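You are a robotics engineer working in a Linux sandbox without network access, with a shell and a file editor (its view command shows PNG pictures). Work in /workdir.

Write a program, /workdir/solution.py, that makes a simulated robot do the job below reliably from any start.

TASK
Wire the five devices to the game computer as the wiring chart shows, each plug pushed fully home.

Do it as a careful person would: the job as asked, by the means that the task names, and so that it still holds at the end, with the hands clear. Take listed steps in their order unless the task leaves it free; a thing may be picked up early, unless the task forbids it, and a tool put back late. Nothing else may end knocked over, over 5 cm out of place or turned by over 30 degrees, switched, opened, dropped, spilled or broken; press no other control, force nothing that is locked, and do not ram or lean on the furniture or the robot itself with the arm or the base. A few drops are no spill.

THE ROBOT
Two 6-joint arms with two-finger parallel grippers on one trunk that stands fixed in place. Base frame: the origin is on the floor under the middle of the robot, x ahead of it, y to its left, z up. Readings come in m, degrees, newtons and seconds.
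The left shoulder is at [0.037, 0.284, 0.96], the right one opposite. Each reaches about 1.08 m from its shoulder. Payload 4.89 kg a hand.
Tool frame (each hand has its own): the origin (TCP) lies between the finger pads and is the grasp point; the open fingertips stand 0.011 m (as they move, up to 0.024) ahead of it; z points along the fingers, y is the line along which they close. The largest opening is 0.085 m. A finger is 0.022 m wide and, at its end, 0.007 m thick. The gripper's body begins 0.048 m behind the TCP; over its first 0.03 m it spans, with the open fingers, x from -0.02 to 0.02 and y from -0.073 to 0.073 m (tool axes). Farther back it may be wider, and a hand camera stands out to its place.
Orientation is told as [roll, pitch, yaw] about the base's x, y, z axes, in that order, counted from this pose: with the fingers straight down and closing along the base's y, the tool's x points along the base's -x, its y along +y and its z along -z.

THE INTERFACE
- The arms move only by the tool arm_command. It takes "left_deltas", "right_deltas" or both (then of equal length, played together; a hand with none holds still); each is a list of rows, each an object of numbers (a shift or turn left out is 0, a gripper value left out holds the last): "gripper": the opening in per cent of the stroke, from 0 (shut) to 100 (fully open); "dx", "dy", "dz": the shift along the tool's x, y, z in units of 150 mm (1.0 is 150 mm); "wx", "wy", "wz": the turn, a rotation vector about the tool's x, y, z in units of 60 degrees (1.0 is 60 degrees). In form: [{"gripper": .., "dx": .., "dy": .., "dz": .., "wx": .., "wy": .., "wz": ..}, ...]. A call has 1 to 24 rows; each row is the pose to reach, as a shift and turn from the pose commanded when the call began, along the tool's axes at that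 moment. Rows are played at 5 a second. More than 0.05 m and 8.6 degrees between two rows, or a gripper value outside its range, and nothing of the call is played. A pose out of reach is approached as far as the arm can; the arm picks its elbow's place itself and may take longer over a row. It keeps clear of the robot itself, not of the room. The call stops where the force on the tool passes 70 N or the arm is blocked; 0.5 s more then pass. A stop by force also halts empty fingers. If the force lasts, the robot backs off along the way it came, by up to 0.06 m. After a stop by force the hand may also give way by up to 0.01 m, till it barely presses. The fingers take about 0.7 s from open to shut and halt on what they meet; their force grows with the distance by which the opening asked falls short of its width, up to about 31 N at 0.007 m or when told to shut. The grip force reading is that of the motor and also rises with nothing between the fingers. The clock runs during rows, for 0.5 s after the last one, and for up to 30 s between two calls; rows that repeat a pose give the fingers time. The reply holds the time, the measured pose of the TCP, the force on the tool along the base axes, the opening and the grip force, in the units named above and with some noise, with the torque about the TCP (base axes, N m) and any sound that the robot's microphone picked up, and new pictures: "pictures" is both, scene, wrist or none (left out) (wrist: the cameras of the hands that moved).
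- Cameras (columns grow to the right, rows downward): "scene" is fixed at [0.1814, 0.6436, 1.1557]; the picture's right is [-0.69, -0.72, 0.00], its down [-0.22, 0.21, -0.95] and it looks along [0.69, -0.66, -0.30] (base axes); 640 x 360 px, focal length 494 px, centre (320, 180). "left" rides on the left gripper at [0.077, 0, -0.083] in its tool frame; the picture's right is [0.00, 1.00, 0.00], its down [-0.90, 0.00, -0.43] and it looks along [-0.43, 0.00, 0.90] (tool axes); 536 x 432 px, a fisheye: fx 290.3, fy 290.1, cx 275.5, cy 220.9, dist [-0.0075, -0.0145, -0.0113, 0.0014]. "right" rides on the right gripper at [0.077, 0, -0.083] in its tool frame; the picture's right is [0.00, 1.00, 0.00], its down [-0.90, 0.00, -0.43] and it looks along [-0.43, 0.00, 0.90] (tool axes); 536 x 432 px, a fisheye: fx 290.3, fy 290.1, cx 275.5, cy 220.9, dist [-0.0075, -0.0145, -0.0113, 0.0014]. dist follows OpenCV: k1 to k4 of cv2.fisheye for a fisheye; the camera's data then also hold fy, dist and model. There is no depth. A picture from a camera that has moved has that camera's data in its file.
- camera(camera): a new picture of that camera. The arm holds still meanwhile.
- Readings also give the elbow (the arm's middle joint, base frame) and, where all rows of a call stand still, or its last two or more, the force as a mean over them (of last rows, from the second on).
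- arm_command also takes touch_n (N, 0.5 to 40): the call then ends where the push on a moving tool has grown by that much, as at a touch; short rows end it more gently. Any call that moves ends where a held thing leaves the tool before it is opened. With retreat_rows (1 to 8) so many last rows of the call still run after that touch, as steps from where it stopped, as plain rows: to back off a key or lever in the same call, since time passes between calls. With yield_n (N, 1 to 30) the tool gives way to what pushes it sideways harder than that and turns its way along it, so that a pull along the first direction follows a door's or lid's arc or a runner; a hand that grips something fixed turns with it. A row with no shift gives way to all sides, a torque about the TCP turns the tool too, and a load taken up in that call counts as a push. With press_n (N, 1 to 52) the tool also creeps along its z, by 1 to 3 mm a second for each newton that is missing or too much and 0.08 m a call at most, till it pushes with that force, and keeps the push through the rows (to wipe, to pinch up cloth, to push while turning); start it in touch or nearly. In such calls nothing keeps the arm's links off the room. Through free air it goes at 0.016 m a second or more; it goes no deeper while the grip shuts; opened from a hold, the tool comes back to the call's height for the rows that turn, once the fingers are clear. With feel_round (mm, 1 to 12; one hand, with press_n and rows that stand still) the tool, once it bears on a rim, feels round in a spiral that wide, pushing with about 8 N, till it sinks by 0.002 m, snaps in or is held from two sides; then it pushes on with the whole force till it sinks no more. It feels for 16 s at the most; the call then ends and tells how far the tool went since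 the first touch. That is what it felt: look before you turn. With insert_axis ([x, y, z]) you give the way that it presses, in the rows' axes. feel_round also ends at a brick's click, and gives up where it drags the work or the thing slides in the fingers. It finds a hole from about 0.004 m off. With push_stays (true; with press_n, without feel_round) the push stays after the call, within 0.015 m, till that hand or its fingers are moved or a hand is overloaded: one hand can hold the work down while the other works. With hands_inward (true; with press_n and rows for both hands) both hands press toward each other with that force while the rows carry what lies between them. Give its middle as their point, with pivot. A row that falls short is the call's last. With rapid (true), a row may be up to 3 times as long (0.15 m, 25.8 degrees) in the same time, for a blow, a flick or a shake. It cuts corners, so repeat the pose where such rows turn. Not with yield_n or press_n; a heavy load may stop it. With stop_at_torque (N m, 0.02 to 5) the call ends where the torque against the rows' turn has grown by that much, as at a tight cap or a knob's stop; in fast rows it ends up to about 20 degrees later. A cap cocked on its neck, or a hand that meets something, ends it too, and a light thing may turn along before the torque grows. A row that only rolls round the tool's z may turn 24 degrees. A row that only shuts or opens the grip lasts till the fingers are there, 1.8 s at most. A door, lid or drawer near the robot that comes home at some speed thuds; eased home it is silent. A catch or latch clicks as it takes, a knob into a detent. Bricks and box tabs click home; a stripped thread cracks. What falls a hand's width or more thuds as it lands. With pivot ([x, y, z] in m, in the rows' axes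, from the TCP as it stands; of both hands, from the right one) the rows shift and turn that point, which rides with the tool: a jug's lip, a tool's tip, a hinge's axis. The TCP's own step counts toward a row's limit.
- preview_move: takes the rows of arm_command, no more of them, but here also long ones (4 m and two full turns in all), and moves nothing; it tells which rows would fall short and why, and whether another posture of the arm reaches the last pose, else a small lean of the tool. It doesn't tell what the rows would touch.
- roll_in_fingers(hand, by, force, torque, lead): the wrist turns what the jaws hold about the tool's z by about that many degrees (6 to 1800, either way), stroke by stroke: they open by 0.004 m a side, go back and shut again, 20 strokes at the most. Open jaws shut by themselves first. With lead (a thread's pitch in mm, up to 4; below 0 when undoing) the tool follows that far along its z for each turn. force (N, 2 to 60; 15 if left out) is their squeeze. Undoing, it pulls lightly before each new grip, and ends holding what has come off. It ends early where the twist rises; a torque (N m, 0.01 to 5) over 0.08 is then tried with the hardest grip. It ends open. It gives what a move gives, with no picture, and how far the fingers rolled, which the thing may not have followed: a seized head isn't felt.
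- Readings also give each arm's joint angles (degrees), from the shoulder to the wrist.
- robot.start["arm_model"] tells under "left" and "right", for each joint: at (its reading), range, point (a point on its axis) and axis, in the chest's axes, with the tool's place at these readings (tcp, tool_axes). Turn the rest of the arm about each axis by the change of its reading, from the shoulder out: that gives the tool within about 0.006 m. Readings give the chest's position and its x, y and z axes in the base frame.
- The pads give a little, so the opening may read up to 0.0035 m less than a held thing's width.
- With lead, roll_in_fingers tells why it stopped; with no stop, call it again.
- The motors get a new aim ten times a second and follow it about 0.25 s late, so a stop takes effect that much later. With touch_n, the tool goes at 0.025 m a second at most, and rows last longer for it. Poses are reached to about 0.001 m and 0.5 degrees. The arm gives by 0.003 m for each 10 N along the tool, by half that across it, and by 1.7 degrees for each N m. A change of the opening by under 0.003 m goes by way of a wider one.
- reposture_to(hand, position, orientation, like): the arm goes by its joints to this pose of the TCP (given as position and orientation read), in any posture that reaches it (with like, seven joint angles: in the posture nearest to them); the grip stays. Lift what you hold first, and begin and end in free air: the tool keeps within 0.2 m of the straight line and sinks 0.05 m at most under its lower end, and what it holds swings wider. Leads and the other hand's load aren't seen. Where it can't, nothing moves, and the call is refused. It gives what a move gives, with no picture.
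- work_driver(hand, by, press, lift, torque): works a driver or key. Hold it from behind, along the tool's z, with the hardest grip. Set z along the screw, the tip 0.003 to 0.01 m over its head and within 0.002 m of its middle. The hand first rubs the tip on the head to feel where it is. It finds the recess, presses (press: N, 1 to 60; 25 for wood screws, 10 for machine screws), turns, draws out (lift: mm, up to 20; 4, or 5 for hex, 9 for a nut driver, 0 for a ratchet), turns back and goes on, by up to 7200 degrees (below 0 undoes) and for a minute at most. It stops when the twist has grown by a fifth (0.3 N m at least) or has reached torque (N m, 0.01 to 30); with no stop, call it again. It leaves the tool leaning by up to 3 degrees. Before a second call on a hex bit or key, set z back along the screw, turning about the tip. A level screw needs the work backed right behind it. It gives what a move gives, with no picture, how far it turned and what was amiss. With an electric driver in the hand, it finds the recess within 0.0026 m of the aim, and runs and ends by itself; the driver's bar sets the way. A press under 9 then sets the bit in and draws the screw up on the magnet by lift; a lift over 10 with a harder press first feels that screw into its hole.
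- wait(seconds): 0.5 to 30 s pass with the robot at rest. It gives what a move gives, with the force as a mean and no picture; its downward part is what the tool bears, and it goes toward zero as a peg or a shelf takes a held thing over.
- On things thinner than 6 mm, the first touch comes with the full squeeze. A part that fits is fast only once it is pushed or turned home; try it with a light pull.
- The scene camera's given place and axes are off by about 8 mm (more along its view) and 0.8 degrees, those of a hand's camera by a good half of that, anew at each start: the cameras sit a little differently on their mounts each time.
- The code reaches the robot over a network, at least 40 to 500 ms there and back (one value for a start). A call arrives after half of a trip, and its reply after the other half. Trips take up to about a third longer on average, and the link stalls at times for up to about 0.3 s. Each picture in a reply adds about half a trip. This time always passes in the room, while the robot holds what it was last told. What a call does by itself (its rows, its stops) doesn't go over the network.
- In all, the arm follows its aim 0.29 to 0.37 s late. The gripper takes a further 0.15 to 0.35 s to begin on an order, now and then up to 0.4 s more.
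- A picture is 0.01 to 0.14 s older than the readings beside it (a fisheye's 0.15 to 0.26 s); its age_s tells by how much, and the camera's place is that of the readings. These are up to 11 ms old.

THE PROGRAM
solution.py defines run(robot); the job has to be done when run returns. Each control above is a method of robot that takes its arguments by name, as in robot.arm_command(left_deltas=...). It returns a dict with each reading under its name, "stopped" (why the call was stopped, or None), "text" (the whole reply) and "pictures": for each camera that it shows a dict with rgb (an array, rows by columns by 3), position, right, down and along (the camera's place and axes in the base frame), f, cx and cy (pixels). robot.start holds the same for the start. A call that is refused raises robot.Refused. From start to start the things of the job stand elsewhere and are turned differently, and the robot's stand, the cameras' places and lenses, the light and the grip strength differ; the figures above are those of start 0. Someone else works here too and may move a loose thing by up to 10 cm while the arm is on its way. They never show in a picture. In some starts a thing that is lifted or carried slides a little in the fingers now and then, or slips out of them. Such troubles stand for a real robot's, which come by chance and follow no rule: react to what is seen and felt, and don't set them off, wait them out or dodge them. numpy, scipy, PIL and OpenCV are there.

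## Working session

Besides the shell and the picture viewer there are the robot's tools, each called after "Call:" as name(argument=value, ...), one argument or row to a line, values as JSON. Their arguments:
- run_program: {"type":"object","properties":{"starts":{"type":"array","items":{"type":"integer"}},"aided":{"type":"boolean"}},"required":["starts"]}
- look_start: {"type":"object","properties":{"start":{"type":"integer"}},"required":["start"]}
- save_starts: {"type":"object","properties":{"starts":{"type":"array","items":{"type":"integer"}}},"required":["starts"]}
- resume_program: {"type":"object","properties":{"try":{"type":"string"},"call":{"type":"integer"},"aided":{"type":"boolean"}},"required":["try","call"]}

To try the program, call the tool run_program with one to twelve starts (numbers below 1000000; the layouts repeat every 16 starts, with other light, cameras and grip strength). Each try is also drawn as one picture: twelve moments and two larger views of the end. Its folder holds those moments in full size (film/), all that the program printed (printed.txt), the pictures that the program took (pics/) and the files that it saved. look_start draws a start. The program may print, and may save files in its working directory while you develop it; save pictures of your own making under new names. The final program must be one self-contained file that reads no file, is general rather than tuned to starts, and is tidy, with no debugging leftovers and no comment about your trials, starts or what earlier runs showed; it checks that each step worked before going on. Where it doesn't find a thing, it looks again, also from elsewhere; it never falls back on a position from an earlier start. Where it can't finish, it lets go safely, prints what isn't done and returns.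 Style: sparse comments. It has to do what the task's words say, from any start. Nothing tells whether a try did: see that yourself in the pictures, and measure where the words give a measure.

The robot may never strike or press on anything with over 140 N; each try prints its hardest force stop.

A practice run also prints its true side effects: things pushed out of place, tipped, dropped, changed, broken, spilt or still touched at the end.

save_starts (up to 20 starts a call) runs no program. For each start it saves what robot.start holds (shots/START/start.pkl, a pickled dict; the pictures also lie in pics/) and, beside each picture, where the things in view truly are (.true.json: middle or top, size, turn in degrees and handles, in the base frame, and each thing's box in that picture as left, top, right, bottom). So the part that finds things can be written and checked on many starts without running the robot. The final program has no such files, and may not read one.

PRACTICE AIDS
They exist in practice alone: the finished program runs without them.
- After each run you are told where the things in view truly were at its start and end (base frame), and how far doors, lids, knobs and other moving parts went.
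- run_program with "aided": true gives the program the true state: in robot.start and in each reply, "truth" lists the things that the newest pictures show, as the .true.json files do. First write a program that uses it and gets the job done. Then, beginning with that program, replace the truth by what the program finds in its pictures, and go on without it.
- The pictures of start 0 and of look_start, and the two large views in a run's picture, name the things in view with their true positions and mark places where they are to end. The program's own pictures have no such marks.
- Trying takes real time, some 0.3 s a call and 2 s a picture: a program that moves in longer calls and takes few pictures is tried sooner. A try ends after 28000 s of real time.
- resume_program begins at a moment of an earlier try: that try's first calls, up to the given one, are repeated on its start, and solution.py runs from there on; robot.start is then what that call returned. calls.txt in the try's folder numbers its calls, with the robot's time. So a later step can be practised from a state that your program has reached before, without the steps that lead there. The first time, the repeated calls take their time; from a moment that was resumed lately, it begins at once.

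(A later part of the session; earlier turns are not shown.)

```bash
cd /workdir && cat src/f_job.py
```

```text
HOVER = 0.07
TOW_HEIGHT = 0.03
STAND_OFF = 0.03
AJAR = 0.035
CAUGHT = 7 * MM
# How far a seated plug may seem to stand out; each repeated push adds as much again.
LEEWAY = 1.2 * MM
MOST_STEPS = 60
MOST_CHECKS = 6


def find_sockets(rig):
    """Finds the sockets, then looks at them from several sides to true up the hand cameras."""
    sockets, views = Sockets(rig.mounts), []
    for ahead, height, lean in ((0.70, 0.96, 20), (0.63, 1.0, 25), (0.74, 1.02, 10)):
        for middle in (0.155, -0.145):
            poses = {hand: Pose(np.array([ahead, middle + 0.175 * side, height]), leaning(0.0, np.radians(lean)))
                     for hand, side in SIDES.items()}
            views += rig.follow({hand: rig.route(hand, [poses[hand]]) for hand in HANDS}, look=True).values()
        if sockets.identify(views):
            break
    else:
        raise Mishap("the ten sockets were not all found")
    middle = sockets.places["yellow", "computer"]
    for yaw, lean in np.radians([(45, 15), (0, 45), (-45, 15), (0, 0)]):
        poses = {hand: Pose.looking_at(middle + (-0.03, 0.05 + 0.17 * side, 0.0), 0.27, leaning(yaw, lean))
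                 for hand, side in SIDES.items()}
        for view in rig.follow({hand: rig.route(hand, [poses[hand]]) for hand in HANDS}, look=True).values():
            sockets.note(view, 10 * MM)
        sockets.adjust()
    log('mounts', [mm(m) for m in rig.mounts.values()], 'yc', mm(sockets.places['yellow', 'computer']), 'yaw', dg(sockets.yaw), len(sockets.sightings), 'rms', np.sqrt(np.mean([(v.project(sockets.places[n]) - u) ** 2 for v, n, u in sockets.sightings])))  #D
    return sockets


@dataclass
class Step:
    """One thing to do: take plug to socket, or take it or its cord to tow the stuck plug free."""
    cost: float
    grasp: Grasp
    plug: Plug
    socket: tuple = None
    stuck: Plug = None
    by_cord: bool = False


def distinct(sightings):
    """One sighting for each plug, the surest first."""
    kept = []
    for plug, view in sorted(sightings, key=lambda s: np.linalg.norm(s[0].middle - s[1].frame()[0]) / 2 - s[0].score):
        if all(np.linalg.norm(plug.middle - other.middle) > 0.025 for other, _ in kept):
            kept.append((plug, view))
    return kept


class Job:
    def __init__(self, rig, sockets):
        self.rig, self.bench = rig, Bench(sockets)
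        self.views = []
        self.held = None
        self.pushes, self.unchecked = Counter(), set()
        self.failures = {True: [], False: []}
        self.detours = dict.fromkeys(COLOURS, 0)

    # Looking and choosing

    def risen(self, pose):
        return pose.shifted(UP * max(0.0, self.bench.table + SAFE_HEIGHT - pose.place[2]))

    def look_over(self, before, apart):
        rig, axes = self.rig, leaning(self.bench.yaw, np.radians(5))
        goals = {hand: Pose(self.bench.spot(before, apart * side, 0.3) - axes @ CAMERA_PLACE, axes)
                 for hand, side in SIDES.items()}
        paths = {hand: rig.route(hand, [self.risen(rig.aim[hand]), goals[hand]]) for hand in HANDS}
        return list(rig.follow(paths, AJAR, look=True).values())

    def survey(self):
        """The loose plugs of each colour, each with the view that shows it best."""
        bench, self.views = self.bench, []
        wanted = {colour: len(bench.open_sockets(colour)) for colour in COLOURS if bench.open_sockets(colour)}
        seen = {colour: [] for colour in wanted}
        for before, apart in ((0.22, 0.22), (0.13, 0.38), (0.3, 0.15)):
            views = self.look_over(before, apart)
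            self.views += views
            for colour in wanted:
                seen[colour] += [(plug, view) for view in views for plug in bench.loose_plugs(view, colour)]
            loose = {colour: distinct(seen[colour])[:count] for colour, count in wanted.items()}
            if all(sum(plug.score > 0.6 for plug, _ in loose[colour]) == count for colour, count in wanted.items()):
                break
        for colour, found in loose.items():
            if len(found) < wanted[colour]:
                end = cord_end(bench, self.views, colour, found[0][0].middle if found else bench.tether(colour))
                found += [] if end is None else [end]
        log('loose', {c: [(mm(bench.local(p.middle)[:2]), dg(p.yaw), round(float(p.score), 2), 'side' * int(abs(p.axes[2, 2]) < .7)) for p, _ in f] for c, f in loose.items()})  #D
        return loose

    def doubt(self, plug):
        """What counts against a grasp on this plug: a poor sighting, and failures where it lies."""
        misses = sum(np.linalg.norm((plug.middle - place)[:2]) < 0.025 for place in self.failures[False])
        return 10 * max(0.0, 0.75 - plug.score) + 3 * misses

    def place_for(self, hand, pose, held, stuck):
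        """Where to put down what is held. A short tow may only bend the cord, so each further one is longer."""
        least_tow = 0.03 + 0.02 * min(self.detours[(held or stuck).colour], 3)
        return set_down(self.bench, self.views, hand, pose, held, stuck, least_tow)

    def best_step(self, plug, view, name, mate):
        """The best way to get on with one loose plug; mate is its lead's other loose plug, with its view."""
        bench, detour = self.bench, 4 + 1.5 * self.detours[plug.colour]

        def moving(grasp, taken, stuck):
            held = taken and squared(taken.seen_from(grasp.pose))
            return grasp.cost + detour + self.place_for(grasp.hand, grasp.pose, held, stuck)[0]

        steps = []
        if plug.score and (grasp := plug_grasp(bench, view, plug, name)):
            cost = grasp.cost if grasp.fit_to_insert else moving(grasp, plug, None) - 4
            steps.append(Step(cost + self.doubt(plug), grasp, plug, name))
        if not steps or steps[0].cost > detour:
            if grasp := cord_grasp(bench, view, plug, self.failures[True]):
                steps.append(Step(moving(grasp, None, plug), grasp, plug, stuck=plug, by_cord=True))
            if mate and mate[0].score and (grasp := plug_grasp(bench, mate[1], mate[0], None)):
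                steps.append(Step(moving(grasp, mate[0], plug) + 3 + self.doubt(mate[0]), grasp, mate[0], stuck=plug))
        for s in steps: log('  option %.1f' % s.cost, '%.1f' % s.grasp.cost, name, mm(bench.local(s.grasp.pose.place)[:2]), dg(s.grasp.pose.angles()), s.grasp.hand, 'fit' * int(s.grasp.fit_to_insert), 'cord' * s.by_cord, 'tow' * (s.stuck is not None))  #D
        return min((step for step in steps if step.cost < np.inf), key=lambda step: step.cost, default=None)

    def next_step(self):
        """The computer's plugs go before the devices'; of each, first those that later cords would bury."""
        bench, loose, tasks = self.bench, [], []
        for colour, found in self.survey().items():
            names = bench.open_sockets(colour)
            for (plug, view), mate in zip(found, found[::-1] if len(found) == 2 else [None]):
                rival = bench.local(mate[0].middle)[1] if mate else np.mean([bench.left[name] for name in names])
                tasks.append((plug, view, names[-1] if bench.local(plug.middle)[1] > rival else names[0], mate))
                loose.append(plug)
        best, best_rank = None, np.inf
        for plug, view, name, mate in sorted(tasks, key=lambda task: task[2][1]):
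            before = bench.local(plug.middle)[0]
            rank = 24 * (name[1] == "device") + 1.5 * self.detours[plug.colour] + 4 * max(before, 0.0)
            urgency = 14 * (before < 0.06)
            step = self.best_step(plug, view, name, mate) if rank - urgency < best_rank else None
            if step is None:
                continue
            others = [other for other in loose if other.colour != plug.colour]
            rank += step.cost + (cover_cost(bench, plug, name, others) if step.grasp.fit_to_insert else -urgency)
            if rank < best_rank:
                best, best_rank = step, rank
        return best

    # Moving

    def reach_over(self, hand, goal, opening):
        """Parks the other hand and comes down to goal from above; returns the view from there."""
        rig, idle = self.rig, HANDS[hand == "left"]
        parked = Pose(self.bench.spot(0.28, 0.45 * SIDES[idle], 0.3), leaning(self.bench.yaw, 0.0))
        rig.follow({hand: rig.route(hand, [self.risen(rig.aim[hand]), self.risen(goal)]),
                    idle: rig.route(idle, [self.risen(rig.aim[idle]), parked])}, opening)
        return rig.go(hand, goal, look=True)

    def hover(self, step):
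        """Goes over the grasp and plans it anew from there, as the lead may have been moved."""
        rig, bench, hand = self.rig, self.bench, step.grasp.hand
        view = self.reach_over(hand, step.grasp.pose.shifted(UP * HOVER), max(step.grasp.opening, 0.03))
        for _ in range(4):
            near = [plug for plug in bench.loose_plugs(view, step.plug.colour)
                    if np.linalg.norm(plug.middle - step.plug.middle) < 0.12 and (plug.score > 0.6 or not step.by_cord)]
            if not near and not step.by_cord:
                raise Mishap("the plug is not where it was seen")
            plug = max(near or [step.plug], key=lambda p: p.score - 3 * np.linalg.norm(p.middle - step.plug.middle))
            if step.by_cord:
                grasp = cord_grasp(bench, view, plug, self.failures[True], [hand])
            else:
                plug = fit_plug([view], plug, lying_prior(bench.table, plug, 2.0), (3, 2, 2))
                draw(view, plug, 'hover')  #D
                grasp = plug_grasp(bench, view, plug, step.socket, [hand])
            if grasp is None:
                raise Mishap("there is no room for the hand")
            log('hover', mm(bench.local(plug.middle)), dg(plug.yaw), 'pitch', dg(plug.axes[2, 0]), '%.2f' % plug.score, 'side' * int(abs(plug.axes[2, 2]) < .7), 'grasp %.1f' % grasp.cost, mm(bench.local(grasp.pose.place)), dg(grasp.pose.angles()), mm(grasp.opening), grasp.fit_to_insert)  #D
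            step = replace(step, grasp=grasp, plug=plug, stuck=plug if step.by_cord else step.stuck)
            over = grasp.pose.shifted(UP * HOVER)
            if np.linalg.norm(over.place - rig.aim[hand].place) < 0.03:
                return step
            view = rig.go(hand, *way_across(bench, rig.aim[hand], over, gripper_points(0.045)), look=True)
        raise Mishap("the lead does not stay put")

    def close_on(self, grasp):
        """Comes down on the grasp and shuts; returns the tool's pose before the fingers touched."""
        rig, hand = self.rig, grasp.hand
        way = way_across(self.bench, rig.aim[hand], grasp.pose.shifted(UP * HOVER), gripper_points(grasp.opening))
        rig.go(hand, *way, grasp.pose.shifted(UP * 0.02), opening=grasp.opening, step=0.02)
        if rig.lower(hand, grasp.pose) > 4.5 * MM:
            raise Mishap("a finger came down on something")
        pose = rig.pose(hand)
        rig.grip(hand, 0.0)
        return pose

    def take_cord(self, step):
        self.close_on(step.grasp)
        if not 1.2 * MM < self.rig.width(step.grasp.hand) < 7 * MM:
            raise Mishap("the fingers did not close on one cord")

    def take_plug(self, step):
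        """Takes the plug and notes how it sits in the fingers; one that lies on its side is laid flat instead."""
        rig, hand, kind = self.rig, step.grasp.hand, step.plug.kind
        expected = squared(step.plug.seen_from(self.close_on(step.grasp)))
        width = rig.width(hand) / MM
        if not kind.round and abs(width - kind.height) < min(1.5, abs(width - kind.width)):
            self.tip_over(hand, step.plug)
            raise Mishap("the plug lay on its side")
        if abs(width - kind.width) > 2.5:
            raise Mishap("the fingers did not close on the plug alone")
        view = rig.look(hand)
        self.held = expected
        self.read_held(hand, view, (3.0, 0.7, 0.7), (1.0, 2.0, 1.0), 1.5)
        log('corded %.2f' % likeness(view, self.held.carried_by(rig.pose(hand)))[1])  #D
        if likeness(view, self.held.carried_by(rig.pose(hand)))[1] < -0.15:
            self.held = self.held.reversed()

    def read_held(self, hand, view, shift_mm, turn_degrees, fringe):
        """Updates the held plug's pose in the fingers, as far as the picture shows it."""
        if self.rig.width(hand) < (self.held.kind.width - 2.5) * MM:
            raise Mishap("the plug has slipped out of the fingers")
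        pose = self.rig.pose(hand)
        expected = self.held.carried_by(pose)
        plug = fit_plug([view], expected, near_prior(expected, shift_mm, turn_degrees, fringe), (12, 7, 5, 3, 2, 2))
        draw(view, plug, 'held')  #D
        log('held', mm(plug.seen_from(pose).middle), 'moved', mm((plug.middle - expected.middle) @ expected.axes), dg(rotvec(plug.axes @ expected.axes.T) @ expected.axes), 'fringe %.2f score %.2f' % (plug.fringe, plug.score))  #D
        if plug.score > 0.35:
            self.held = plug.seen_from(pose)

    def tip_over(self, hand, plug):
        """Takes a plug that lies on its side by its top, and tilts it till it falls flat."""
        rig, bench, lift = self.rig, self.bench, UP * (plug.kind.height / 2 + 1) * MM
        rig.grip(hand, rig.width(hand) + 6 * MM)
        rig.go(hand, rig.aim[hand].shifted(UP * (plug.kind.width - 7) * MM))
        rig.grip(hand, 0.0)
        now, foot = rig.aim[hand], np.r_[plug.middle[:2], bench.table]
        tilts = [turn(heading(plug.yaw) * np.radians(angle)) for angle in (55, -55)]
        pose = max((Pose(foot + lift + tilt @ (now.place - foot), tilt @ now.axes) for tilt in tilts),
                   key=lambda p: min(bench.clearance(p.to_base(gripper_points(AJAR))), 1 - arm_strain(hand, p)))
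        rig.go(hand, now.shifted(lift), pose)
        rig.grip(hand, rig.width(hand) + 5 * MM)
        rig.go(hand, pose.shifted(-0.03 * pose.axes[:, 2]), step=0.01)

    def carry(self, hand, goal, height, look=False):
        """Lifts what is held, takes it over the table at this height and brings it to goal from above."""
        rig, bench = self.rig, self.bench
        level = bench.table + FINGER_END + height
        start, end = (pose.shifted(UP * max(0.0, level - pose.place[2])) for pose in (rig.aim[hand], goal))
        points = np.vstack([gripper_points(rig.width(hand))] + ([self.held.tip] if self.held else []))
        return rig.go(hand, start, *way_across(bench, start, end, points), goal, look=look, step=0.02)

    def release(self, hand, way_back=None, wider_than=0.0):
        rig = self.rig
        rig.grip(hand, min(max(rig.width(hand), wider_than) + 10 * MM, 0.045))
        self.held = None
        if way_back:
            self.carry(hand, way_back, TOW_HEIGHT)
        clear = rig.eased(hand).shifted(UP * 0.04 - self.bench.inward * 0.015)
        rig.follow({hand: rig.route(hand, [rig.eased(hand), clear], 0.014) + between(clear, self.risen(clear), 4)})

    def put_down(self, hand, stuck):
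        """Lays what is held on a free part of the table; a plug is turned toward the cases if that helps."""
        rig, bench, now = self.rig, self.bench, self.rig.aim[hand]
        points = np.vstack([gripper_points(0.02)] + ([self.held.place(self.held.body_points())] if self.held else []))
        low = now.place + UP * (bench.table + 1 * MM - now.to_base(points)[:, 2].min())
        off = wrap(self.held.carried_by(now).yaw - bench.yaw) if self.held else 0.0
        places = [(abs(swing), *self.place_for(hand, Pose(low, turn(UP * swing) @ now.axes), self.held, stuck))
                  for swing in {0.0, -off / 3, -off * 2 / 3}]
        *_, goal = min(places, key=lambda place: place[0] / 2 + place[1])
        log('put down %.1f' % _[1], mm(bench.local(goal.place)), dg(goal.angles()))  #D
        self.carry(hand, goal.shifted(UP * 0.02), TOW_HEIGHT)
        rig.lower(hand, goal)
        # Going back the same way sheds any other cord that the fingers have dragged along.
        self.release(hand, way_back=Pose(low + UP * TOW_HEIGHT, now.axes))

    def plug_in(self, hand, name):
        """Brings the held plug to its socket and pushes it in until it clicks."""
        rig, bench = self.rig, self.bench

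        def depth():
            log('tip', mm(bench.local(rig.pose(hand).to_base(self.held.tip)) - bench.local(bench.sockets[name])))  #D
            return (rig.pose(hand).to_base(self.held.tip) - bench.sockets[name]) @ bench.inward

        view = self.carry(hand, bench.before_socket(self.held, name, STAND_OFF), 0.06, look=True)
        for spiral in (3, 5, 8):
            self.read_held(hand, view, (3.0, 0.5, 1.5), (1.0, 5.0, 1.5), 0.2)
            if not bench.can_insert(hand, self.held, name):
                raise Mishap("the plug has turned in the fingers")
            rig.go(hand, bench.before_socket(self.held, name, 4 * MM), step=0.007)
            depth()  #D
            clicked = rig.press(hand, bench.inward, 20, feel_round=spiral)
            clicked = clicked or (depth() > 2.5 * MM and rig.press(hand, bench.inward, 28))
            log('clicked', clicked, mm(depth()))  #D
            # A plug that binds part-way in straightens once it is let go.
            if clicked or depth() > CAUGHT:
                bench.seated.add(name)
                self.release(hand)
                if not clicked:
                    self.mend({name})
                return
            back = rig.eased(hand).shifted(-bench.inward * (max(depth(), 0.0) + 8 * MM))
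            view = rig.go(hand, back, bench.before_socket(self.held, name, STAND_OFF), step=0.007, look=True)
        raise Mishap("the plug did not click in")

    def push_home(self, name, out):
        """Pushes a seated plug from behind, with the fingers shut on its boot."""
        rig, bench = self.rig, self.bench
        axes = leaning(bench.yaw, np.radians(15))
        rear = bench.sockets[name] - bench.inward * (KINDS[name[0]].body * MM + max(out, 0.0) + 5 * MM)
        pose = Pose(rear - axes @ (-FINGER_HALF, 0.0, FINGER_END - 7 * MM), axes)
        hand = min(HANDS, key=lambda hand: arm_strain(hand, pose))
        log('PUSH HOME', name, mm(out))  #D
        self.reach_over(hand, pose.shifted(UP * HOVER), 0.026)
        self.pushes[name] += 1
        try:
            self.close_on(Grasp(hand, pose, 0.026, 0.0))
            rig.press(hand, bench.inward, 35)
        except Mishap as mishap:
            print(f"{name[0]} plug in the {name[1]}: {mishap}")
        self.release(hand, wider_than=(KINDS[name[0]].width - 3) * MM)

    def let_go(self, hand, stuck=None):
        """Frees the hand after a mishap, without letting anything fall."""
        rig = self.rig
        lifted = rig.pose(hand).place[2] > self.bench.table + FINGER_END + 0.015
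        if lifted and (self.held or stuck) and rig.shut[hand] and rig.width(hand) > 1.2 * MM:
            try:
                return self.put_down(hand, stuck)
            except Mishap as mishap:
                print("putting down:", mishap)
        self.release(hand)

    # The job

    def do(self, step):
        hand = step.grasp.hand
        log('STEP', step.plug.colour, step.socket, hand, 'cord' * step.by_cord)  #D
        try:
            step = self.hover(step)
            (self.take_cord if step.by_cord else self.take_plug)(step)
            if step.socket and self.bench.can_insert(hand, self.held, step.socket):
                return self.plug_in(hand, step.socket)
            self.put_down(hand, step.stuck)
            self.detours[step.plug.colour] += 1
        except Mishap as mishap:
            print(f"{step.plug.colour} lead: {mishap}")
            log('MISHAP', mishap)  #D
            self.failures[step.by_cord].append(step.grasp.pose.to_base(FINGERTIP))
            self.let_go(hand, step.stuck)

    def inspect(self):
        """How far each seated plug is seen to stand out; infinite where its socket looks empty."""
        bench, outs = self.bench, dict.fromkeys(self.bench.seated, np.inf)
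        for before, apart in ((0.1, 0.17), (0.12, 0.3)):
            views = self.look_over(before, apart)
            for name in outs:
                view = min(views, key=lambda view: np.linalg.norm(view.frame()[0] - bench.sockets[name]))
                outs[name] = min(outs[name], bench.standing_out(view, name))
            log('inspect', {n[0][0] + n[1][0]: mm(o) for n, o in outs.items()})  #D
            if all(out <= LEEWAY for out in outs.values()):
                break
        return outs

    def mend(self, in_doubt=()):
        """Reopens empty sockets, and pushes home each plug that stands out or is in doubt."""
        bench, outs = self.bench, self.inspect()
        bench.seated = {name for name, out in outs.items() if out < np.inf}
        self.unchecked = {name for name in bench.seated
                          if name in in_doubt or outs[name] > LEEWAY * max(1, self.pushes[name])}
        for name in sorted(self.unchecked, key=bench.left.get):
            self.push_home(name, outs[name])

    def undone(self):
        return (set(self.bench.sockets) - self.bench.seated) | self.unchecked

    def wire(self):
        """Works till every plug is seen to be home, or nothing more can be done."""
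        checks = 0
        for _ in range(MOST_STEPS):
            try:
                if self.rig.popped:
                    self.rig.popped = False
                    self.pushes.clear()
                    self.mend()
                if len(self.bench.seated) < len(self.bench.sockets) and (step := self.next_step()):
                    self.do(step)
                    self.pushes.clear()
                    continue
                checks += 1
                # Handling the leads may loosen a seated plug, so each gets a last push.
                self.mend(self.bench.seated - set(self.pushes))
                if not self.undone() or checks >= MOST_CHECKS:
                    return
            except Mishap as mishap:
                print(mishap)
                log('MISHAP outer', mishap)  #D


def run(robot):
    rig = Rig(robot)
    try:
        job = Job(rig, find_sockets(rig))
    except Mishap as mishap:
        print("Not done, nothing is wired:", mishap)
        return
    job.wire()
    for colour, end in sorted(job.undone()):
        print(f"Not done: the {colour} plug is not known to be home in the {end}.")
    if not job.undone():
        print("All ten plugs are home.")
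```

```bash
cd /workdir && cat src/d_rig.py; cat build.sh
```

```text
CAMERA_PLACE = np.array([0.077, 0.0, -0.083])
CAMERA_LOOK = unit(np.array([-0.4325, 0.0, 0.9016]))
STROKE = 0.085
GIVE_PER_NEWTON = 0.29 * MM


class Mishap(Exception):
    """A step did not go as planned."""


@dataclass
class Pose:
    place: np.ndarray
    axes: np.ndarray

    def shifted(self, by):
        return Pose(self.place + by, self.axes)

    def to_base(self, points):
        return self.place + points @ self.axes.T

    def angles(self):
        return Rotation.from_matrix(self.axes @ FINGERS_DOWN).as_euler("xyz")

    @staticmethod
    def from_angles(place, angles):
        return Pose(np.array(place, float), Rotation.from_euler("xyz", angles).as_matrix() @ FINGERS_DOWN)

    @staticmethod
    def looking_at(target, distance, axes):
        return Pose(target - axes @ (CAMERA_PLACE + distance * CAMERA_LOOK), axes)


def steps_between(start, goal, step):
    swing = np.linalg.norm(goal.angles() - start.angles())
    return max(np.linalg.norm(goal.place - start.place) / step, swing / np.radians(7.0))


def between(start, goal, count):
    """Poses from start to goal; going by angles, the wrist never turns across its stop."""
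    a, b = start.angles(), goal.angles()
    return [Pose.from_angles(start.place + (goal.place - start.place) * s, a + (b - a) * s)
            for s in np.arange(1, count + 1) / count]


def row(start, goal):
    shift = start.axes.T @ (goal.place - start.place) / 0.15
    swing = rotvec(start.axes.T @ goal.axes) / np.radians(60.0)
    return dict(zip(("dx", "dy", "dz", "wx", "wy", "wz"), map(float, np.r_[shift, swing])))


def heard(reply, sound):
    return any(line.startswith("heard") and sound in line for line in reply["text"].splitlines())


class Rig:
    """The two arms, moved by poses in the base frame."""

    def __init__(self, robot):
        self.robot = robot
        self.state = dict(robot.start)
        self.mounts = {hand: np.zeros(6) for hand in HANDS}
        self.aim = {hand: self.pose(hand) for hand in HANDS}
        self.shut = dict.fromkeys(HANDS, False)
        self.popped = False

    def pose(self, hand):
        return Pose.from_angles(self.state[hand + "_position"], np.radians(self.state[hand + "_orientation"]))

    def eased(self, hand):
        """The aim at which the hand stays where it is and no longer pushes."""
        return Pose(self.pose(hand).place, self.aim[hand].axes)

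    def width(self, hand):
        return self.state[hand + "_grip_width"]

    def play(self, paths, opening=None, look=False, **options):
        """One call through the given poses; returns its reply."""
        grip = {} if opening is None else {"gripper": float(np.clip(100 * opening / STROKE, 0, 100))}
        rows = {hand + "_deltas": [{**row(self.aim[hand], pose), **grip} for pose in path]
                for hand, path in paths.items()}
        try:
            reply = self.robot.arm_command(**rows, **options, pictures="wrist" if look else "none")
        except self.robot.Refused as refusal:
            raise Mishap(refusal) from refusal
        self.state.update(reply)
        self.popped |= heard(reply, "pop")
        self.shut.update({} if opening is None else dict.fromkeys(paths, opening == 0))
        for hand, path in paths.items():
            now = self.pose(hand)
            log('   call', '%.1f' % reply['time'], hand, len(path), 'err', mm(now.place - path[-1].place), dg(rotvec(now.axes @ path[-1].axes.T)), 'F', reply[hand + '_force'], 'w', mm(self.width(hand)), options, reply['stopped'] or '', [l for l in reply['text'].splitlines() if l.startswith('heard') or 'first touch' in l or 'short' in l] or '')  #D
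            # Rows count from the commanded pose, which is not told; the readings keep our copy true.
            if reply["stopped"]:
                self.aim[hand] = now
            elif steps_between(self.aim[hand], path[-1], 0.02) > 0.01:
                self.aim[hand] = now if steps_between(now, path[-1], 0.02) > 0.4 else between(path[-1], now, 5)[0]
        return reply

    def follow(self, paths, opening=None, look=False):
        """Goes through the poses, which must be in free air; returns the views, if asked for."""
        count = max(len(path) for path in paths.values()) + (3 if look else 0)
        paths = {hand: path + path[-1:] * (count - len(path)) for hand, path in paths.items()}
        cuts = np.linspace(0, count, -(-count // 24) + 1).astype(int)
        for first, last in zip(cuts, cuts[1:]):
            reply = self.play({h: path[first:last] for h, path in paths.items()}, opening, look and last == count)
            if reply["stopped"]:
                raise Mishap(reply["stopped"])
            if any(steps_between(self.pose(h), path[last - 1], 0.02) > 0.6 for h, path in paths.items()):
                raise Mishap("the arm fell short of its aim")
        return {hand: View(hand, reply["pictures"][hand], self.mounts[hand]) for hand in paths} if look else {}

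    def route(self, hand, goals, step=0.035):
        path, start = [], self.aim[hand]
        for goal in goals:
            path += between(start, goal, int(steps_between(start, goal, step)) + 1)
            start = goal
        return path

    def go(self, hand, *goals, opening=None, look=False, step=0.035):
        return self.follow({hand: self.route(hand, goals, step)}, opening, look).get(hand)

    def look(self, hand):
        return View(hand, self.robot.camera(camera=hand)["pictures"][hand], self.mounts[hand])

    def grip(self, hand, opening):
        self.play({hand: [self.aim[hand]]}, opening)

    def lower(self, hand, goal):
        """Comes down gently to goal; returns by how much a touch kept it from there."""
        self.play({hand: self.route(hand, [goal], 0.01)}, touch_n=14)
        return self.pose(hand).place[2] - goal.place[2]

    def press(self, hand, way, force, **options):
        """Pushes along way; tells whether something snapped in."""
        reply = self.play({hand: [self.aim[hand]] * 10}, press_n=force,
                          insert_axis=(way @ self.aim[hand].axes).tolist(), **options)
        if not reply["stopped"]:
            self.aim[hand] = self.eased(hand).shifted(-way * (way @ reply[hand + "_force"]) * GIVE_PER_NEWTON)
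        return heard(reply, "snap") or heard(reply, "click")
#!/bin/bash
cd /workdir
if [ "$1" = final ]; then
  cat src/a_base.py src/b_sockets.py src/c_plugs.py src/d_rig.py src/e_plan.py src/f_job.py | grep -v '#D$' > solution.py
else
  cat src/a_base.py src/b_sockets.py src/c_plugs.py src/d_rig.py src/e_plan.py src/dbg.py ${1:-src/f_job.py} $2 > solution.py
fi
python3 -m py_compile solution.py
```

```bash
cd /workdir && python3 - <<'E'
L=[l.split() for l in open('runs/022_start304/calls.txt')]
prev=0
out=[]
for l in L:
    t=float(l[1]); out.append(f"{l[0]}:{t:.1f}(+{t-prev:.1f}){'C' if l[3]=='camera' else ''}"); prev=t
print(' '.join(out))
E
ls runs/022_start304/pics | head -20; ls runs/022_start304/film; cat runs/022_start304/pics/$(ls runs/022_start304/pics | grep json | head -1)
```

```text
1:3.2(+3.2) 2:7.0(+3.8) 3:10.7(+3.7) 4:14.4(+3.7) 5:18.2(+3.8) 6:21.7(+3.5) 7:25.8(+4.1) 8:30.9(+5.1) 9:33.0(+2.1) 10:35.1(+2.1) 11:36.8(+1.7) 12:38.5(+1.7) 13:41.7(+3.2) 14:43.4(+1.7) 15:44.9(+1.5) 16:48.0(+3.1) 17:50.7(+2.7) 18:54.8(+4.1) 19:61.2(+6.4) 20:63.3(+2.1) 21:65.5(+2.2) 22:67.3(+1.8) 23:69.0(+1.7) 24:69.3(+0.3)C 25:74.8(+5.5) 26:76.8(+2.0) 27:81.5(+4.7) 28:83.0(+1.5) 29:85.7(+2.7) 30:89.6(+3.9) 31:96.3(+6.7) 32:98.4(+2.1) 33:100.5(+2.1) 34:102.2(+1.7) 35:103.9(+1.7) 36:104.2(+0.3)C 37:109.7(+5.5) 38:112.0(+2.3) 39:116.8(+4.8) 40:118.9(+2.1) 41:121.8(+2.9) 42:125.7(+3.9) 43:131.8(+6.1) 44:133.9(+2.1) 45:136.1(+2.2) 46:137.8(+1.7) 47:139.5(+1.7) 48:139.8(+0.3)C 49:145.4(+5.6) 50:147.4(+2.0) 51:152.4(+5.0) 52:153.9(+1.5) 53:156.6(+2.7) 54:160.5(+3.9) 55:166.7(+6.2) 56:168.8(+2.1) 57:170.9(+2.1) 58:172.6(+1.7) 59:174.2(+1.6) 60:174.5(+0.3)C 61:180.2(+5.7) 62:182.3(+2.1) 63:187.3(+5.0) 64:188.8(+1.5) 65:191.6(+2.8) 66:195.3(+3.7) 67:202.0(+6.7) 68:204.1(+2.1) 69:206.5(+2.4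) 70:208.2(+1.7) 71:210.1(+1.9) 72:212.7(+2.6) 73:214.4(+1.7) 74:215.9(+1.5) 75:218.4(+2.5) 76:221.2(+2.8) 77:225.5(+4.3) 78:230.7(+5.2) 79:232.8(+2.1) 80:235.0(+2.2) 81:236.7(+1.7) 82:238.2(+1.5) 83:238.6(+0.4)C 84:243.8(+5.2) 85:246.0(+2.2) 86:262.6(+16.6) 87:264.2(+1.6) 88:265.8(+1.6) 89:268.6(+2.8) 90:273.1(+4.5) 91:276.0(+2.9) 92:279.0(+3.0) 93:283.2(+4.2) 94:285.3(+2.1) 95:287.7(+2.4) 96:289.4(+1.7) 97:291.1(+1.7) 98:291.4(+0.3)C 99:294.8(+3.4) 100:296.8(+2.0) 101:301.9(+5.1) 102:304.8(+2.9) 103:306.8(+2.0) 104:309.5(+2.7) 105:313.2(+3.7) 106:319.2(+6.0) 107:321.4(+2.2) 108:323.4(+2.0) 109:325.2(+1.8) 110:326.9(+1.7) 111:327.2(+0.3)C 112:333.0(+5.8) 113:335.2(+2.2) 114:340.4(+5.2) 115:341.9(+1.5) 116:344.6(+2.7) 117:348.5(+3.9) 118:352.6(+4.1) 119:354.8(+2.2) 120:356.8(+2.0) 121:358.5(+1.7) 122:360.0(+1.5) 123:360.4(+0.4)C 124:365.1(+4.7) 125:367.3(+2.2) 126:385.4(+18.1) 127:388.2(+2.8) 128:390.0(+1.8) 129:394.7(+4.7) 130:396.3(+1.6) 131:399.0(+2.7) 132:402.7(+3.7) 133:407.4(+4.7) 134:409.5(+2.1) 135:411.5(+2.0) 136:413.2(+1.7) 137:414.9(+1.7) 138:415.2(+0.3)C 139:420.0(+4.8) 140:422.0(+2.0) 141:427.0(+5.0) 142:428.5(+1.5) 143:431.2(+2.7) 144:435.1(+3.9) 145:439.8(+4.7) 146:441.9(+2.1) 147:443.9(+2.0) 148:445.6(+1.7) 149:447.3(+1.7) 150:449.5(+2.2) 151:451.1(+1.6) 152:452.7(+1.6) 153:454.8(+2.1) 154:457.5(+2.7) 155:462.2(+4.7) 156:466.0(+3.8) 157:468.1(+2.1) 158:470.6(+2.5) 159:472.3(+1.7) 160:473.8(+1.5) 161:474.1(+0.3)C 162:478.4(+4.3) 163:480.3(+1.9) 164:485.0(+4.7) 165:486.5(+1.5) 166:489.3(+2.8) 167:493.2(+3.9) 168:497.4(+4.2) 169:499.5(+2.1) 170:501.6(+2.1) 171:503.3(+1.7) 172:505.0(+1.7) 173:505.3(+0.3)C 174:510.3(+5.0) 175:512.3(+2.0) 176:516.9(+4.6) 177:519.8(+2.9) 178:522.1(+2.3) 179:524.8(+2.7) 180:529.4(+4.6) 181:534.6(+5.2) 182:536.5(+1.9) 183:538.4(+1.9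) 184:540.1(+1.7) 185:541.7(+1.6) 186:544.6(+2.9) 187:546.9(+2.3) 188:549.6(+2.7) 189:552.4(+2.8) 190:555.3(+2.9) 191:557.2(+1.9) 192:559.0(+1.8) 193:560.5(+1.5) 194:563.4(+2.9) 195:565.8(+2.4) 196:568.5(+2.7) 197:571.2(+2.7) 198:573.4(+2.2) 199:575.3(+1.9) 200:577.0(+1.7) 201:578.7(+1.7) 202:581.6(+2.9) 203:584.0(+2.4) 204:586.7(+2.7) 205:588.2(+1.5) 206:590.4(+2.2) 207:592.3(+1.9) 208:594.0(+1.7) 209:595.7(+1.7) 210:598.6(+2.9) 211:601.1(+2.5) 212:603.8(+2.7) 213:606.0(+2.2) 214:608.1(+2.1) 215:610.0(+1.9) 216:611.7(+1.7) 217:613.4(+1.7) 218:616.3(+2.9) 219:618.7(+2.4) 220:621.4(+2.7) 221:623.4(+2.0) 222:625.5(+2.1) 223:627.4(+1.9) 224:629.2(+1.8) 225:630.9(+1.7) 226:633.8(+2.9) 227:636.4(+2.6) 228:639.1(+2.7) 229:643.4(+4.3) 230:645.6(+2.2) 231:647.5(+1.9) 232:649.1(+1.6) 233:650.6(+1.5) 234:653.5(+2.9) 235:655.9(+2.4) 236:658.6(+2.7) 237:660.7(+2.1) 238:662.8(+2.1) 239:664.7(+1.9) 240:666.5(+1.8) 241:668.1(+1.6) 242:671.0(+2.9) 243:673.4(+2.4) 244:676.1(+2.7) 245:678.2(+2.1) 246:680.2(+2.0) 247:682.1(+1.9) 248:683.8(+1.7) 249:685.5(+1.7) 250:688.5(+3.0) 251:690.8(+2.3) 252:693.5(+2.7) 253:695.8(+2.3) 254:697.9(+2.1) 255:700.0(+2.1) 256:701.7(+1.7) 257:703.2(+1.5) 258:706.1(+2.9) 259:708.5(+2.4) 260:711.2(+2.7) 261:715.9(+4.7) 262:718.9(+3.0) 263:723.6(+4.7) 264:726.6(+3.0) 265:728.5(+1.9) 266:730.2(+1.7) 267:731.9(+1.7) 268:734.8(+2.9) 269:737.1(+2.3) 270:739.8(+2.7) 271:745.2(+5.4)
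000_left.json
000_left.png
000_right.json
000_right.png
000_scene.json
000_scene.png
001_left.json
001_left.png
001_right.json
001_right.png
002_left.json
002_left.png
002_right.json
002_right.png
004_left.json
004_left.png
004_right.json
004_right.png
005_left.json
005_left.png
00_0s.png
01_31s.png
02_67s.png
03_96s.png
04_126s.png
05_167s.png
06_225s.png
07_295s.png
08_385s.png
09_480s.png
10_631s.png
11_746s.png
{"position": [0.4631, 0.1498, 1.1575], "right": [0.0008, 1.0, 0.0003], "down": [0.9025, -0.0009, 0.4307], "along": [0.4307, -0.0001, -0.9025], "f": 290.3, "cx": 275.5, "cy": 220.9, "fy": 290.1, "dist": [-0.0075, -0.0145, -0.0113, 0.0014], "model": "fisheye", "age_s": 0.2}
```

```bash
cd /workdir && cat src/e_plan.py
```

```text
SOCKET_HEIGHT = 36.5 * MM
FINGER_END = 24 * MM
FINGER_HALF = 11 * MM
FINGERTIP = np.array([0.0, 0.0, FINGER_END])
CORD_LENGTH = 0.35
CORD_RADIUS = 2 * MM
SAFE_HEIGHT = 0.19
# Width and height in mm of the case round each socket.
CASES = {("green", "device"): (70, 116), ("red", "device"): (50, 118), ("yellow", "device"): (100, 102),
         ("purple", "device"): (116, 136), ("blue", "device"): (118, 106), ("yellow", "computer"): (250, 76)}


@functools.lru_cache(maxsize=None)
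def gripper_outline(opening_mm):
    half = opening_mm / 2
    knuckle = 64 + half / 4.5
    profile = np.array([(11, half + 7, 0), (11, half + 13, 6), (11, half + 13, 38), (14, half + 31, 47),
                        (17, knuckle, 90), (17, knuckle, 102), (20, 43, 108)])
    side = np.vstack([np.linspace(a, b, 4)[:3] for a, b in zip(profile, profile[1:])] + [[(11, half, 0), (20, 20, 72)]])
    points = [side * (sx, sy, 1) for sx in (-1, 1) for sy in (-1, 1)]
    points += [ring(h, 39, 12)[:, [1, 2, 0]] for h in (125, 150, 185)]
    points += [list(itertools.product((-56, -38, 62, 82, 100), (-18, 0, 18), (108, 125, 145)))]
    return np.vstack(points) * (MM, MM, -MM) + FINGERTIP


def gripper_points(opening):
    """Points on the hand's outside, in tool axes."""
    return gripper_outline(round(opening / MM))


def arm_strain(hand, pose):
    """How far the arm is stretched or its wrist wound at this pose; over 1 is out of reach."""
    side = SIDES[hand]
    wrist = pose.place - 0.242 * pose.axes[:, 2] - (0.06, 0.42 * side, 0.96)
    span = np.hypot(*wrist[:2])
    if span < 0.3:
        return 2.0
    across = heading(np.arctan2(wrist[1], wrist[0]) + side * np.arcsin(0.134 / span) + np.pi / 2)
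    back = unit(np.cross(across, pose.axes[:, 2]))
    stretch = np.linalg.norm(wrist + side * 0.134 * across + 0.1 * back)
    yaw = np.arctan2(-pose.axes[1, 0], -pose.axes[0, 0])
    wound = max(abs(yaw), abs(yaw - np.arctan2(-back[1], -back[0])))
    return max(stretch / 0.805, wound / np.radians(165))


class Bench:
    """The table and the row of cases, as the sockets place them, and the plugs seated so far."""

    def __init__(self, sockets):
        self.sockets = sockets.places
        self.yaw = sockets.yaw
        self.inward = heading(self.yaw)
        self.axes = np.array([-self.inward, heading(self.yaw + np.pi / 2), UP]).T
        self.table = np.mean([p[2] for p in self.sockets.values()]) - SOCKET_HEIGHT
        self.origin = np.r_[self.sockets["yellow", "computer"][:2], self.table]
        self.left = {name: self.local(place)[1] for name, place in self.sockets.items()}
        self.cases = [((-0.2, self.left[name] - width * MM / 2, -0.1),
                       (0.0, self.left[name] + width * MM / 2, height * MM)) for name, (width, height) in CASES.items()]
        self.seated = set()

    def local(self, points):
        """Distance before the sockets' face, to the left along it, and above the table."""
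        return (points - self.origin) @ self.axes

    def spot(self, before, left, above):
        return self.origin + self.axes @ (before, left, above)

    def clearance(self, points):
        """The least distance of these points from the cases, the seated plugs and the chart behind."""
        halves = {name: KINDS[name[0]].width * MM / 2 for name in self.seated}
        boxes = np.array(self.cases + [((0.0, self.left[name] - half, -0.1), (0.042, self.left[name] + half, 0.044))
                                       for name, half in halves.items()])
        local = self.local(points)
        local = local[local[:, 0] < local[:, 0].min() + 0.1, None]
        out = np.maximum(boxes[:, 0] - local, local - boxes[:, 1])
        distance = np.linalg.norm(np.maximum(out, 0.0), axis=-1) + np.minimum(out.max(axis=-1), 0.0)
        return min(distance.min(), local[..., 0].min() + 0.14)

    def past_the_row(self, points):
        """How far these points lie to the side of the row of cases."""
        left, ends = self.local(points)[..., 1], np.array(self.cases)[..., 1]
        return np.maximum(ends.min() - left, left - ends.max())

    def in_the_open(self, points, margin=0.0):
        """Which points lie before the row of cases or beside its ends."""
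        before = self.local(points)[..., 0]
        return (before > margin) | ((before > -0.13) & (self.past_the_row(points) > margin))

    def home(self, name, out=0.0):
        """The plug as it sits in this socket."""
        middle = self.sockets[name] - self.inward * (KINDS[name[0]].body / 2 * MM + out)
        return Plug(name[0], middle, turn(UP * self.yaw))

    def before_socket(self, held, name, gap, pitch=0.0):
        """The tool pose that sets the held plug in line with the socket, its tip this far off."""
        axes = turn(UP * self.yaw) @ turn([0.0, pitch, 0.0]) @ held.axes.T
        return Pose(self.sockets[name] - self.inward * gap - axes @ held.tip, axes)

    def can_insert(self, hand, held, name):
        if held.axes[0, 0] > -0.5 or held.axes[1, 1] < 0.9:
            return False
        # The wrist gives toward the case as it pushes.
        pose = self.before_socket(held, name, -held.kind.tip * MM, np.radians(5))
        clear = self.clearance(pose.to_base(gripper_points(held.kind.width * MM + 10 * MM)))
        return clear > 2 * MM and arm_strain(hand, pose) < 1.0

    def open_sockets(self, colour):
        return sorted({(colour, "computer"), (colour, "device")} - self.seated, key=self.left.get)

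    def tether(self, colour):
        """Where the cord leaves this lead's seated plug, or None."""
        names = [name for name in self.seated if name[0] == colour]
        return self.sockets[names[0]] - self.inward * 0.05 if names else None

    def loose_plugs(self, view, colour):
        homes = [view.onto_plane(view.project(self.home(name).middle), self.spot(0, 0, 6 * MM), UP)
                 for name in self.seated if name[0] == colour]
        plugs = [read_plug(view, colour, blob, self.table) for blob in plug_blobs(view, colour, self.table)
                 if np.linalg.norm(blob - view.frame()[0]) < 0.5 and self.in_the_open(blob)
                 and all(np.linalg.norm(blob - home) > 0.018 for home in homes)]
        return [plug for plug in plugs if plug.score > 0.5]

    def standing_out(self, view, name):
        """How far the plug in this socket is from fully home; infinite if the socket is empty."""
        votes = np.where(view.mask(name[0]), 1.0, view.foreign(name[0]) - 1.0)
        plate = self.home(name, -KINDS[name[0]].body / 2 * MM)
        votes[plate.covers(view, block(0.0, 0.0, *(PLATE + 3 * MM), False))] = 0.0
        outs = np.arange(-2, plate.kind.tip + 5, 0.5) * MM
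        shapes = [self.home(name, out).covers(view, plate.body_points(0.5 * MM), plate.boot_points()) for out in outs]
        best = np.argmax([votes[shape].sum() for shape in shapes])
        return outs[best] if votes[shapes[best]].sum() > 0.3 * abs(votes[shapes[best]]).sum() else np.inf

    def lead_points(self, view, mask):
        """The mask's pixels as points on the table, thinned to one for each 5 mm."""
        pixels = np.argwhere(mask)[:, ::-1]
        pixels = pixels[view.rays(pixels)[:, 2] < -0.5]
        points = view.onto_plane(pixels, self.spot(0, 0, CORD_RADIUS), UP)
        points = points[self.in_the_open(points, 8 * MM)]
        squares = np.round(points[:, :2] / (5 * MM)) @ (1e4, 1)
        _, cell, count = np.unique(squares, return_inverse=True, return_counts=True)
        sums = np.stack([np.bincount(cell, column, len(count)) for column in points.T], axis=1)
        return (sums / count[:, None])[count > 1]


def along_cord(points, start):
    """How far each point of a cord is from start along the cord, across short hidden stretches."""
    nodes = np.vstack([start, points])[:, :2]
    gaps = np.linalg.norm(nodes[:, None] - nodes, axis=-1) + 1e-6
    return dijkstra(np.where(gaps < 0.06, gaps * np.maximum(gaps / 0.02, 1.0), 0.0), indices=0)[1:]


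def cord_end(bench, views, colour, other_end):
    """A stand-in for a plug that is hidden or off the table: where its cord is last seen, and the view."""
    points, view = max(((bench.lead_points(view, view.mask(colour)), view) for view in views), key=lambda p: len(p[0]))
    if len(points) < 15:
        return None
    start = np.median(points, axis=0) if other_end is None else other_end
    way = np.nan_to_num(along_cord(points, points[np.argmin(np.linalg.norm(points - start, axis=1))]), posinf=0.0)
    end, near_end = points[np.argmax(way)], points[np.argmin(abs(way - way.max() + 0.03))]
    return lying_plug(colour, end, np.arctan2(*(end - near_end)[1::-1]), 0.0, bench.table), view


def own_pixels(view, plug):
    """The pixels that the plug itself fills, less those of other leads that lie across it."""
    own = plug.covers(view, plug.body_points(), plug.tip_points(), plug.boot_points()).astype(np.uint8)
    return cv2.dilate(own, np.ones((5, 5), np.uint8)) > view.foreign(plug.colour)


def mess_image(view, ignore):
    """How much each pixel is in the way: another lead fully, something grey a little."""
    mess = np.select([view.labels == BARE, view.labels == OTHER], [0.0, 0.15], 1.0)
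    return np.where(ignore, 0.0, mess).astype(np.float32)


def mess_over(view, mess, start, yaw, along, across):
    """The mean mess on a grid that lies on the table from start along the heading yaw."""
    grid = np.stack(np.meshgrid(along, across, np.array([3, 12]) * MM), axis=-1).reshape(1, -1, 3)
    pixels = view.project(start + grid @ np.array([heading(yaw), heading(yaw + np.pi / 2), UP]))
    return np.where(view.shows(pixels), view.sample(pixels, mess), 0.1).mean()


@dataclass
class Grasp:
    hand: str
    pose: Pose
    opening: float
    cost: float
    fit_to_insert: bool = False


def fingertip_pose(heel, yaw, lean):
    """The pose that puts the fingertips' rear edge over heel, and their lowest edge at its height."""
    axes = leaning(yaw, lean)
    return Pose(heel + UP * max(0.0, -2 * FINGER_HALF * np.sin(lean)) - axes @ (FINGER_HALF, 0.0, FINGER_END), axes)


def finger_mess(view, mess, heel, yaw, opening):
    """The cost of what would come between the fingers, or under them."""
    along = np.linspace(-1, 23, 9) * MM
    beside = opening / 2 + np.array([1, 3, 5, 7, 9]) * MM
    between_pads = mess_over(view, mess, heel, yaw, along, np.linspace(-0.5, 0.5, 13) * opening)
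    return 120 * max(0.0, between_pads - 0.005) + 25 * mess_over(view, mess, heel, yaw, along, np.r_[beside, -beside])


def room_cost(bench, pose, opening):
    """The cost of coming down this near the cases; infinite where the hand has no room."""
    clear = bench.clearance(pose.to_base(gripper_points(opening)))
    return max(0.0, 1 - clear / (10 * MM)) if clear > 4 * MM else np.inf


def easiest_hand(pose, hands):
    """(cost, hand) of the arm that reaches pose best; the cost is infinite if none does."""
    strain, hand = min(((max(arm_strain(h, pose), arm_strain(h, pose.shifted(UP * 0.12))), h) for h in hands),
                       default=(np.inf, None))
    return 10 * max(0.0, strain - 0.95) if strain < 1.0 else np.inf, hand


def squared(held):
    """The plug, in tool axes, as the closing pads will centre and square it, taken as lying flat."""
    forward = unit(held.axes[:, 0] * (1, 0, 1))
    across = np.array([0.0, -np.sign(forward[0]), 0.0])
    return replace(held, middle=held.middle * (1, 0, 1), axes=np.array([forward, across, np.cross(forward, across)]).T)


def plug_grasp(bench, view, plug, name, hands=HANDS):
    """The best way to take a plug by its sides: if it can be, one that serves to plug it in at name."""
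    best, mess = None, mess_image(view, own_pixels(view, plug))
    width = np.ptp(plug.body_points() @ plug.axes.T @ heading(plug.yaw + np.pi / 2))
    floor = max(bench.table, plug.middle[2] - rest_height(plug) - 1.5 * MM) + 0.3 * MM
    middle = np.r_[plug.middle[:2], floor]
    nose = 30 * mess_over(view, mess, middle, plug.yaw, np.linspace(8, 22, 6) * MM, np.linspace(-0.5, 0.5, 5) * width)

    def awkwardness(flip, skew, lean, gap, back):
        return nose + 1.5 * bool(flip) + abs(skew) / 20 + abs(lean - 13) / 20 + (13 - gap) / 12 + abs(back - 15) / 10

    options = itertools.product((0, 180), (0, -12, 12, -24, 24), (13, 19, 25, 32, 4, -12), (13, 7), (15, 19, 9))
    for cost, flip, skew, lean, gap, back in sorted((awkwardness(*option), *option) for option in options):
        if best is not None and cost >= best.cost:
            break
        yaw, skew = wrap(plug.yaw + np.radians(flip + skew)), np.radians(abs(skew))
        heel = middle - heading(yaw) * back * MM
        pose = fingertip_pose(heel, yaw, np.radians(lean))
        opening = width / np.cos(skew) + (gap + 2 * max(back - 2, 11) * np.tan(skew)) * MM
        cost += room_cost(bench, pose, opening)
        if cost < np.inf:
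            cost += finger_mess(view, mess, heel, yaw, opening)
        if cost >= (np.inf if best is None else best.cost):
            continue
        held = squared(plug.seen_from(pose))
        reach, hand = easiest_hand(pose, [h for h in hands if name is not None and bench.can_insert(h, held, name)])
        fit = reach < np.inf
        if not fit:
            reach, hand = easiest_hand(pose, hands)
            reach += 0.0 if name is None else 4.0
        if cost + reach < (np.inf if best is None else best.cost):
            best = Grasp(hand, pose, opening, cost + reach, fit)
    return best


def cord_grasp(bench, view, plug, failed, hands=HANDS):
    """The best place to take a plug's cord near it; failed lists places where that went wrong."""
    cord = bench.lead_points(view, view.mask(plug.colour))
    if not len(cord):
        return None
    gaps = np.linalg.norm(cord - plug.middle, axis=1)
    ways = gaps.min() + along_cord(cord, cord[np.argmin(gaps)])
    mess = mess_image(view, cv2.dilate(view.mask(plug.colour), np.ones((3, 3), np.uint8)) > 0)
    best, opening, last = None, 0.02, 0.03
    for way, point in zip(np.sort(ways), cord[np.argsort(ways)]):
        near = cord[np.linalg.norm(cord - point, axis=1) < 0.013]
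        if not last + 0.008 < way < 0.28 or len(near) < 4:
            continue
        spread, directions = np.linalg.eigh(np.cov(near[:, :2].T))
        if spread[0] > (2.2 * MM) ** 2 or spread[1] < (4.5 * MM) ** 2:
            continue
        last, point = way, near.mean(axis=0) - UP * (CORD_RADIUS - 0.3 * MM)
        base = 12 * way + 60 * max(0.0, bench.local(point)[0] - 0.19)
        base += sum(2.0 for place in failed if np.linalg.norm((place - point)[:2]) < 0.025)
        for lean, skew, flip in itertools.product((3, 15, 28), (0, -20, 20), (0, 180)):
            yaw = wrap(np.arctan2(*directions[::-1, 1]) + np.radians(flip + skew))
            cost = base + abs(skew) / 25 + lean / 30 + abs(yaw) / 6
            heel = point - heading(yaw) * (10 if lean < 10 else 3) * MM
            if best is None or cost < best.cost:
                pose = fingertip_pose(heel, yaw, np.radians(lean))
                reach, hand = easiest_hand(pose, hands)
                cost += reach + room_cost(bench, pose, opening) + finger_mess(view, mess, heel, yaw, opening)
                if cost < (np.inf if best is None else best.cost):
                    best = Grasp(hand, pose, opening, cost)
    return best


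def cover_cost(bench, plug, name, others):
    """How badly the lead's cord would lie over the other loose plugs, once plug is in this socket."""
    before, left = bench.local(plug.middle)[0], bench.left[name]
    side = np.sign(bench.left[name[0], "device" if name[1] == "computer" else "computer"] - left)
    corners = np.array([(0.02, left), (0.075, left + 0.015 * side), (max(before, 0.09), left + 0.12 * side)])
    line = np.vstack([np.linspace(a, b, 12) for a, b in zip(corners, corners[1:])])
    gaps = [np.linalg.norm(line - bench.local(other.middle)[:2], axis=1).min() for other in others]
    return 8 * np.clip(1 - np.array(gaps) / 0.055, 0.0, 1.0).sum()


def spot_cost(bench, obstacles, middles, headings):
    """How ill each of these places suits a plug that is to be picked up from there."""
    crowding = np.clip((0.045 - obstacles.query(middles[:, :2])[0]) / 0.035, 0.0, 1.0)
    before, facing = bench.local(middles)[:, 0], headings @ bench.inward
    needed = 0.075 - 0.035 * np.maximum(facing, 0.0)
    return (8 * crowding ** 2 + 150 * np.maximum(needed - before, 0.0) + 40 * np.maximum(before - 0.15, 0.0)
            + 3 * np.maximum(-facing, 0.0))


def towed(start, trailer, length, goals):
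    """Where a thing on a cord of this length ends when its other end goes from start to each goal."""
    trailers = np.tile(trailer, (len(goals), 1))
    for share in np.linspace(0, 1, 30):
        leads = start + (goals - start) * share
        behind = trailers - leads
        trailers = leads + unit(behind) * np.minimum(np.linalg.norm(behind, axis=1), length)[:, None]
    return trailers


def crosses(points, start, goals):
    """Which of the straight ways from start to each goal pass over one of these points."""
    ways = np.linspace(start, goals, 24)[..., :2]
    return (cKDTree(points[:, :2]).query(ways, distance_upper_bound=8 * MM)[0] < np.inf).any(axis=0)


def set_down(bench, views, hand, pose, held, stuck, least_tow):
    """(cost, pose) of the best place to put down what is held at pose: a plug, the stuck plug's lead, or both."""
    colour, start = (held or stuck).colour, pose.to_base(FINGERTIP)
    obstacles = cKDTree(np.vstack(
        [bench.lead_points(view, view.foreign(colour)) for view in views] + [bench.origin]
        + [bench.sockets[name] - bench.inward * out for name in bench.seated for out in (0.02, 0.04, 0.06)])[:, :2])
    shifts = np.array(list(itertools.product(np.arange(-0.3, 0.121, 0.01), np.arange(-0.21, 0.211, 0.01), [0.0])))
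    goals, cord = start + shifts, CORD_LENGTH
    cost = (8 * np.linalg.norm(shifts, axis=1) + 60 * np.maximum(bench.local(goals)[:, 0] - 0.16, 0.0)
            + 40 * np.maximum(bench.past_the_row(goals) - 0.12, 0.0))
    if held is not None:
        cost += spot_cost(bench, obstacles, goals, pose.axes @ held.axes[:, 0])
    else:
        cost += obstacles.query(goals[:, :2])[0] < 0.025
    if stuck is not None:
        length = 1.04 * np.linalg.norm(stuck.middle - start)
        ends = towed(start, stuck.middle, length, goals)
        # On a short piece of cord the plug rides along more than it trails.
        ends += np.clip(1.2 - length / 0.08, 0.0, 1.0) * (stuck.middle + shifts - ends)
        cost += spot_cost(bench, obstacles, ends, unit(ends - goals))
        cost += 20 * (np.linalg.norm(ends - stuck.middle, axis=1) < least_tow)
        cord -= length + 0.02
    for other in {name[0] for name in bench.seated} - {colour}:
        cost += 4 * crosses(np.vstack([bench.lead_points(view, view.mask(other)) for view in views]), start, goals)
    fixed = bench.tether(colour)
    if fixed is not None:
        cost += 100 * (np.linalg.norm(goals - fixed, axis=1) > max(0.9 * cord, np.linalg.norm(start - fixed)))
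    for k in np.argsort(cost):
        goal = pose.shifted(shifts[k])
        if arm_strain(hand, goal) < 0.98 and bench.clearance(goal.to_base(gripper_points(0.035))) > 8 * MM:
            return cost[k], goal
    return np.inf, pose


def way_across(bench, start, goal, points):
    """The shortest way from start to goal on which these points of the tool keep off the cases."""
    def room(poses):
        return min(bench.clearance(pose.to_base(points)) for pose in poses)

    needed = min(12 * MM, room([start, goal]) - 1 * MM)
    line = [start] + between(start, goal, 4)
    ways = [[goal]] + [[Pose(line[along].place - bench.inward * out, line[turned].axes), goal]
                       for out in (0.02, 0.04, 0.07, 0.1, 0.14, 0.2) for along in (2, 1, 0) for turned in (2, 0, 4)]
    for way in ways:
        if room([p for a, b in zip([start] + way, way) for p in between(a, b, 16)]) >= needed:
            return way
    high = bench.table + SAFE_HEIGHT
    return [pose.shifted(UP * (high - pose.place[2])) for pose in (start, goal)] + [goal]
```

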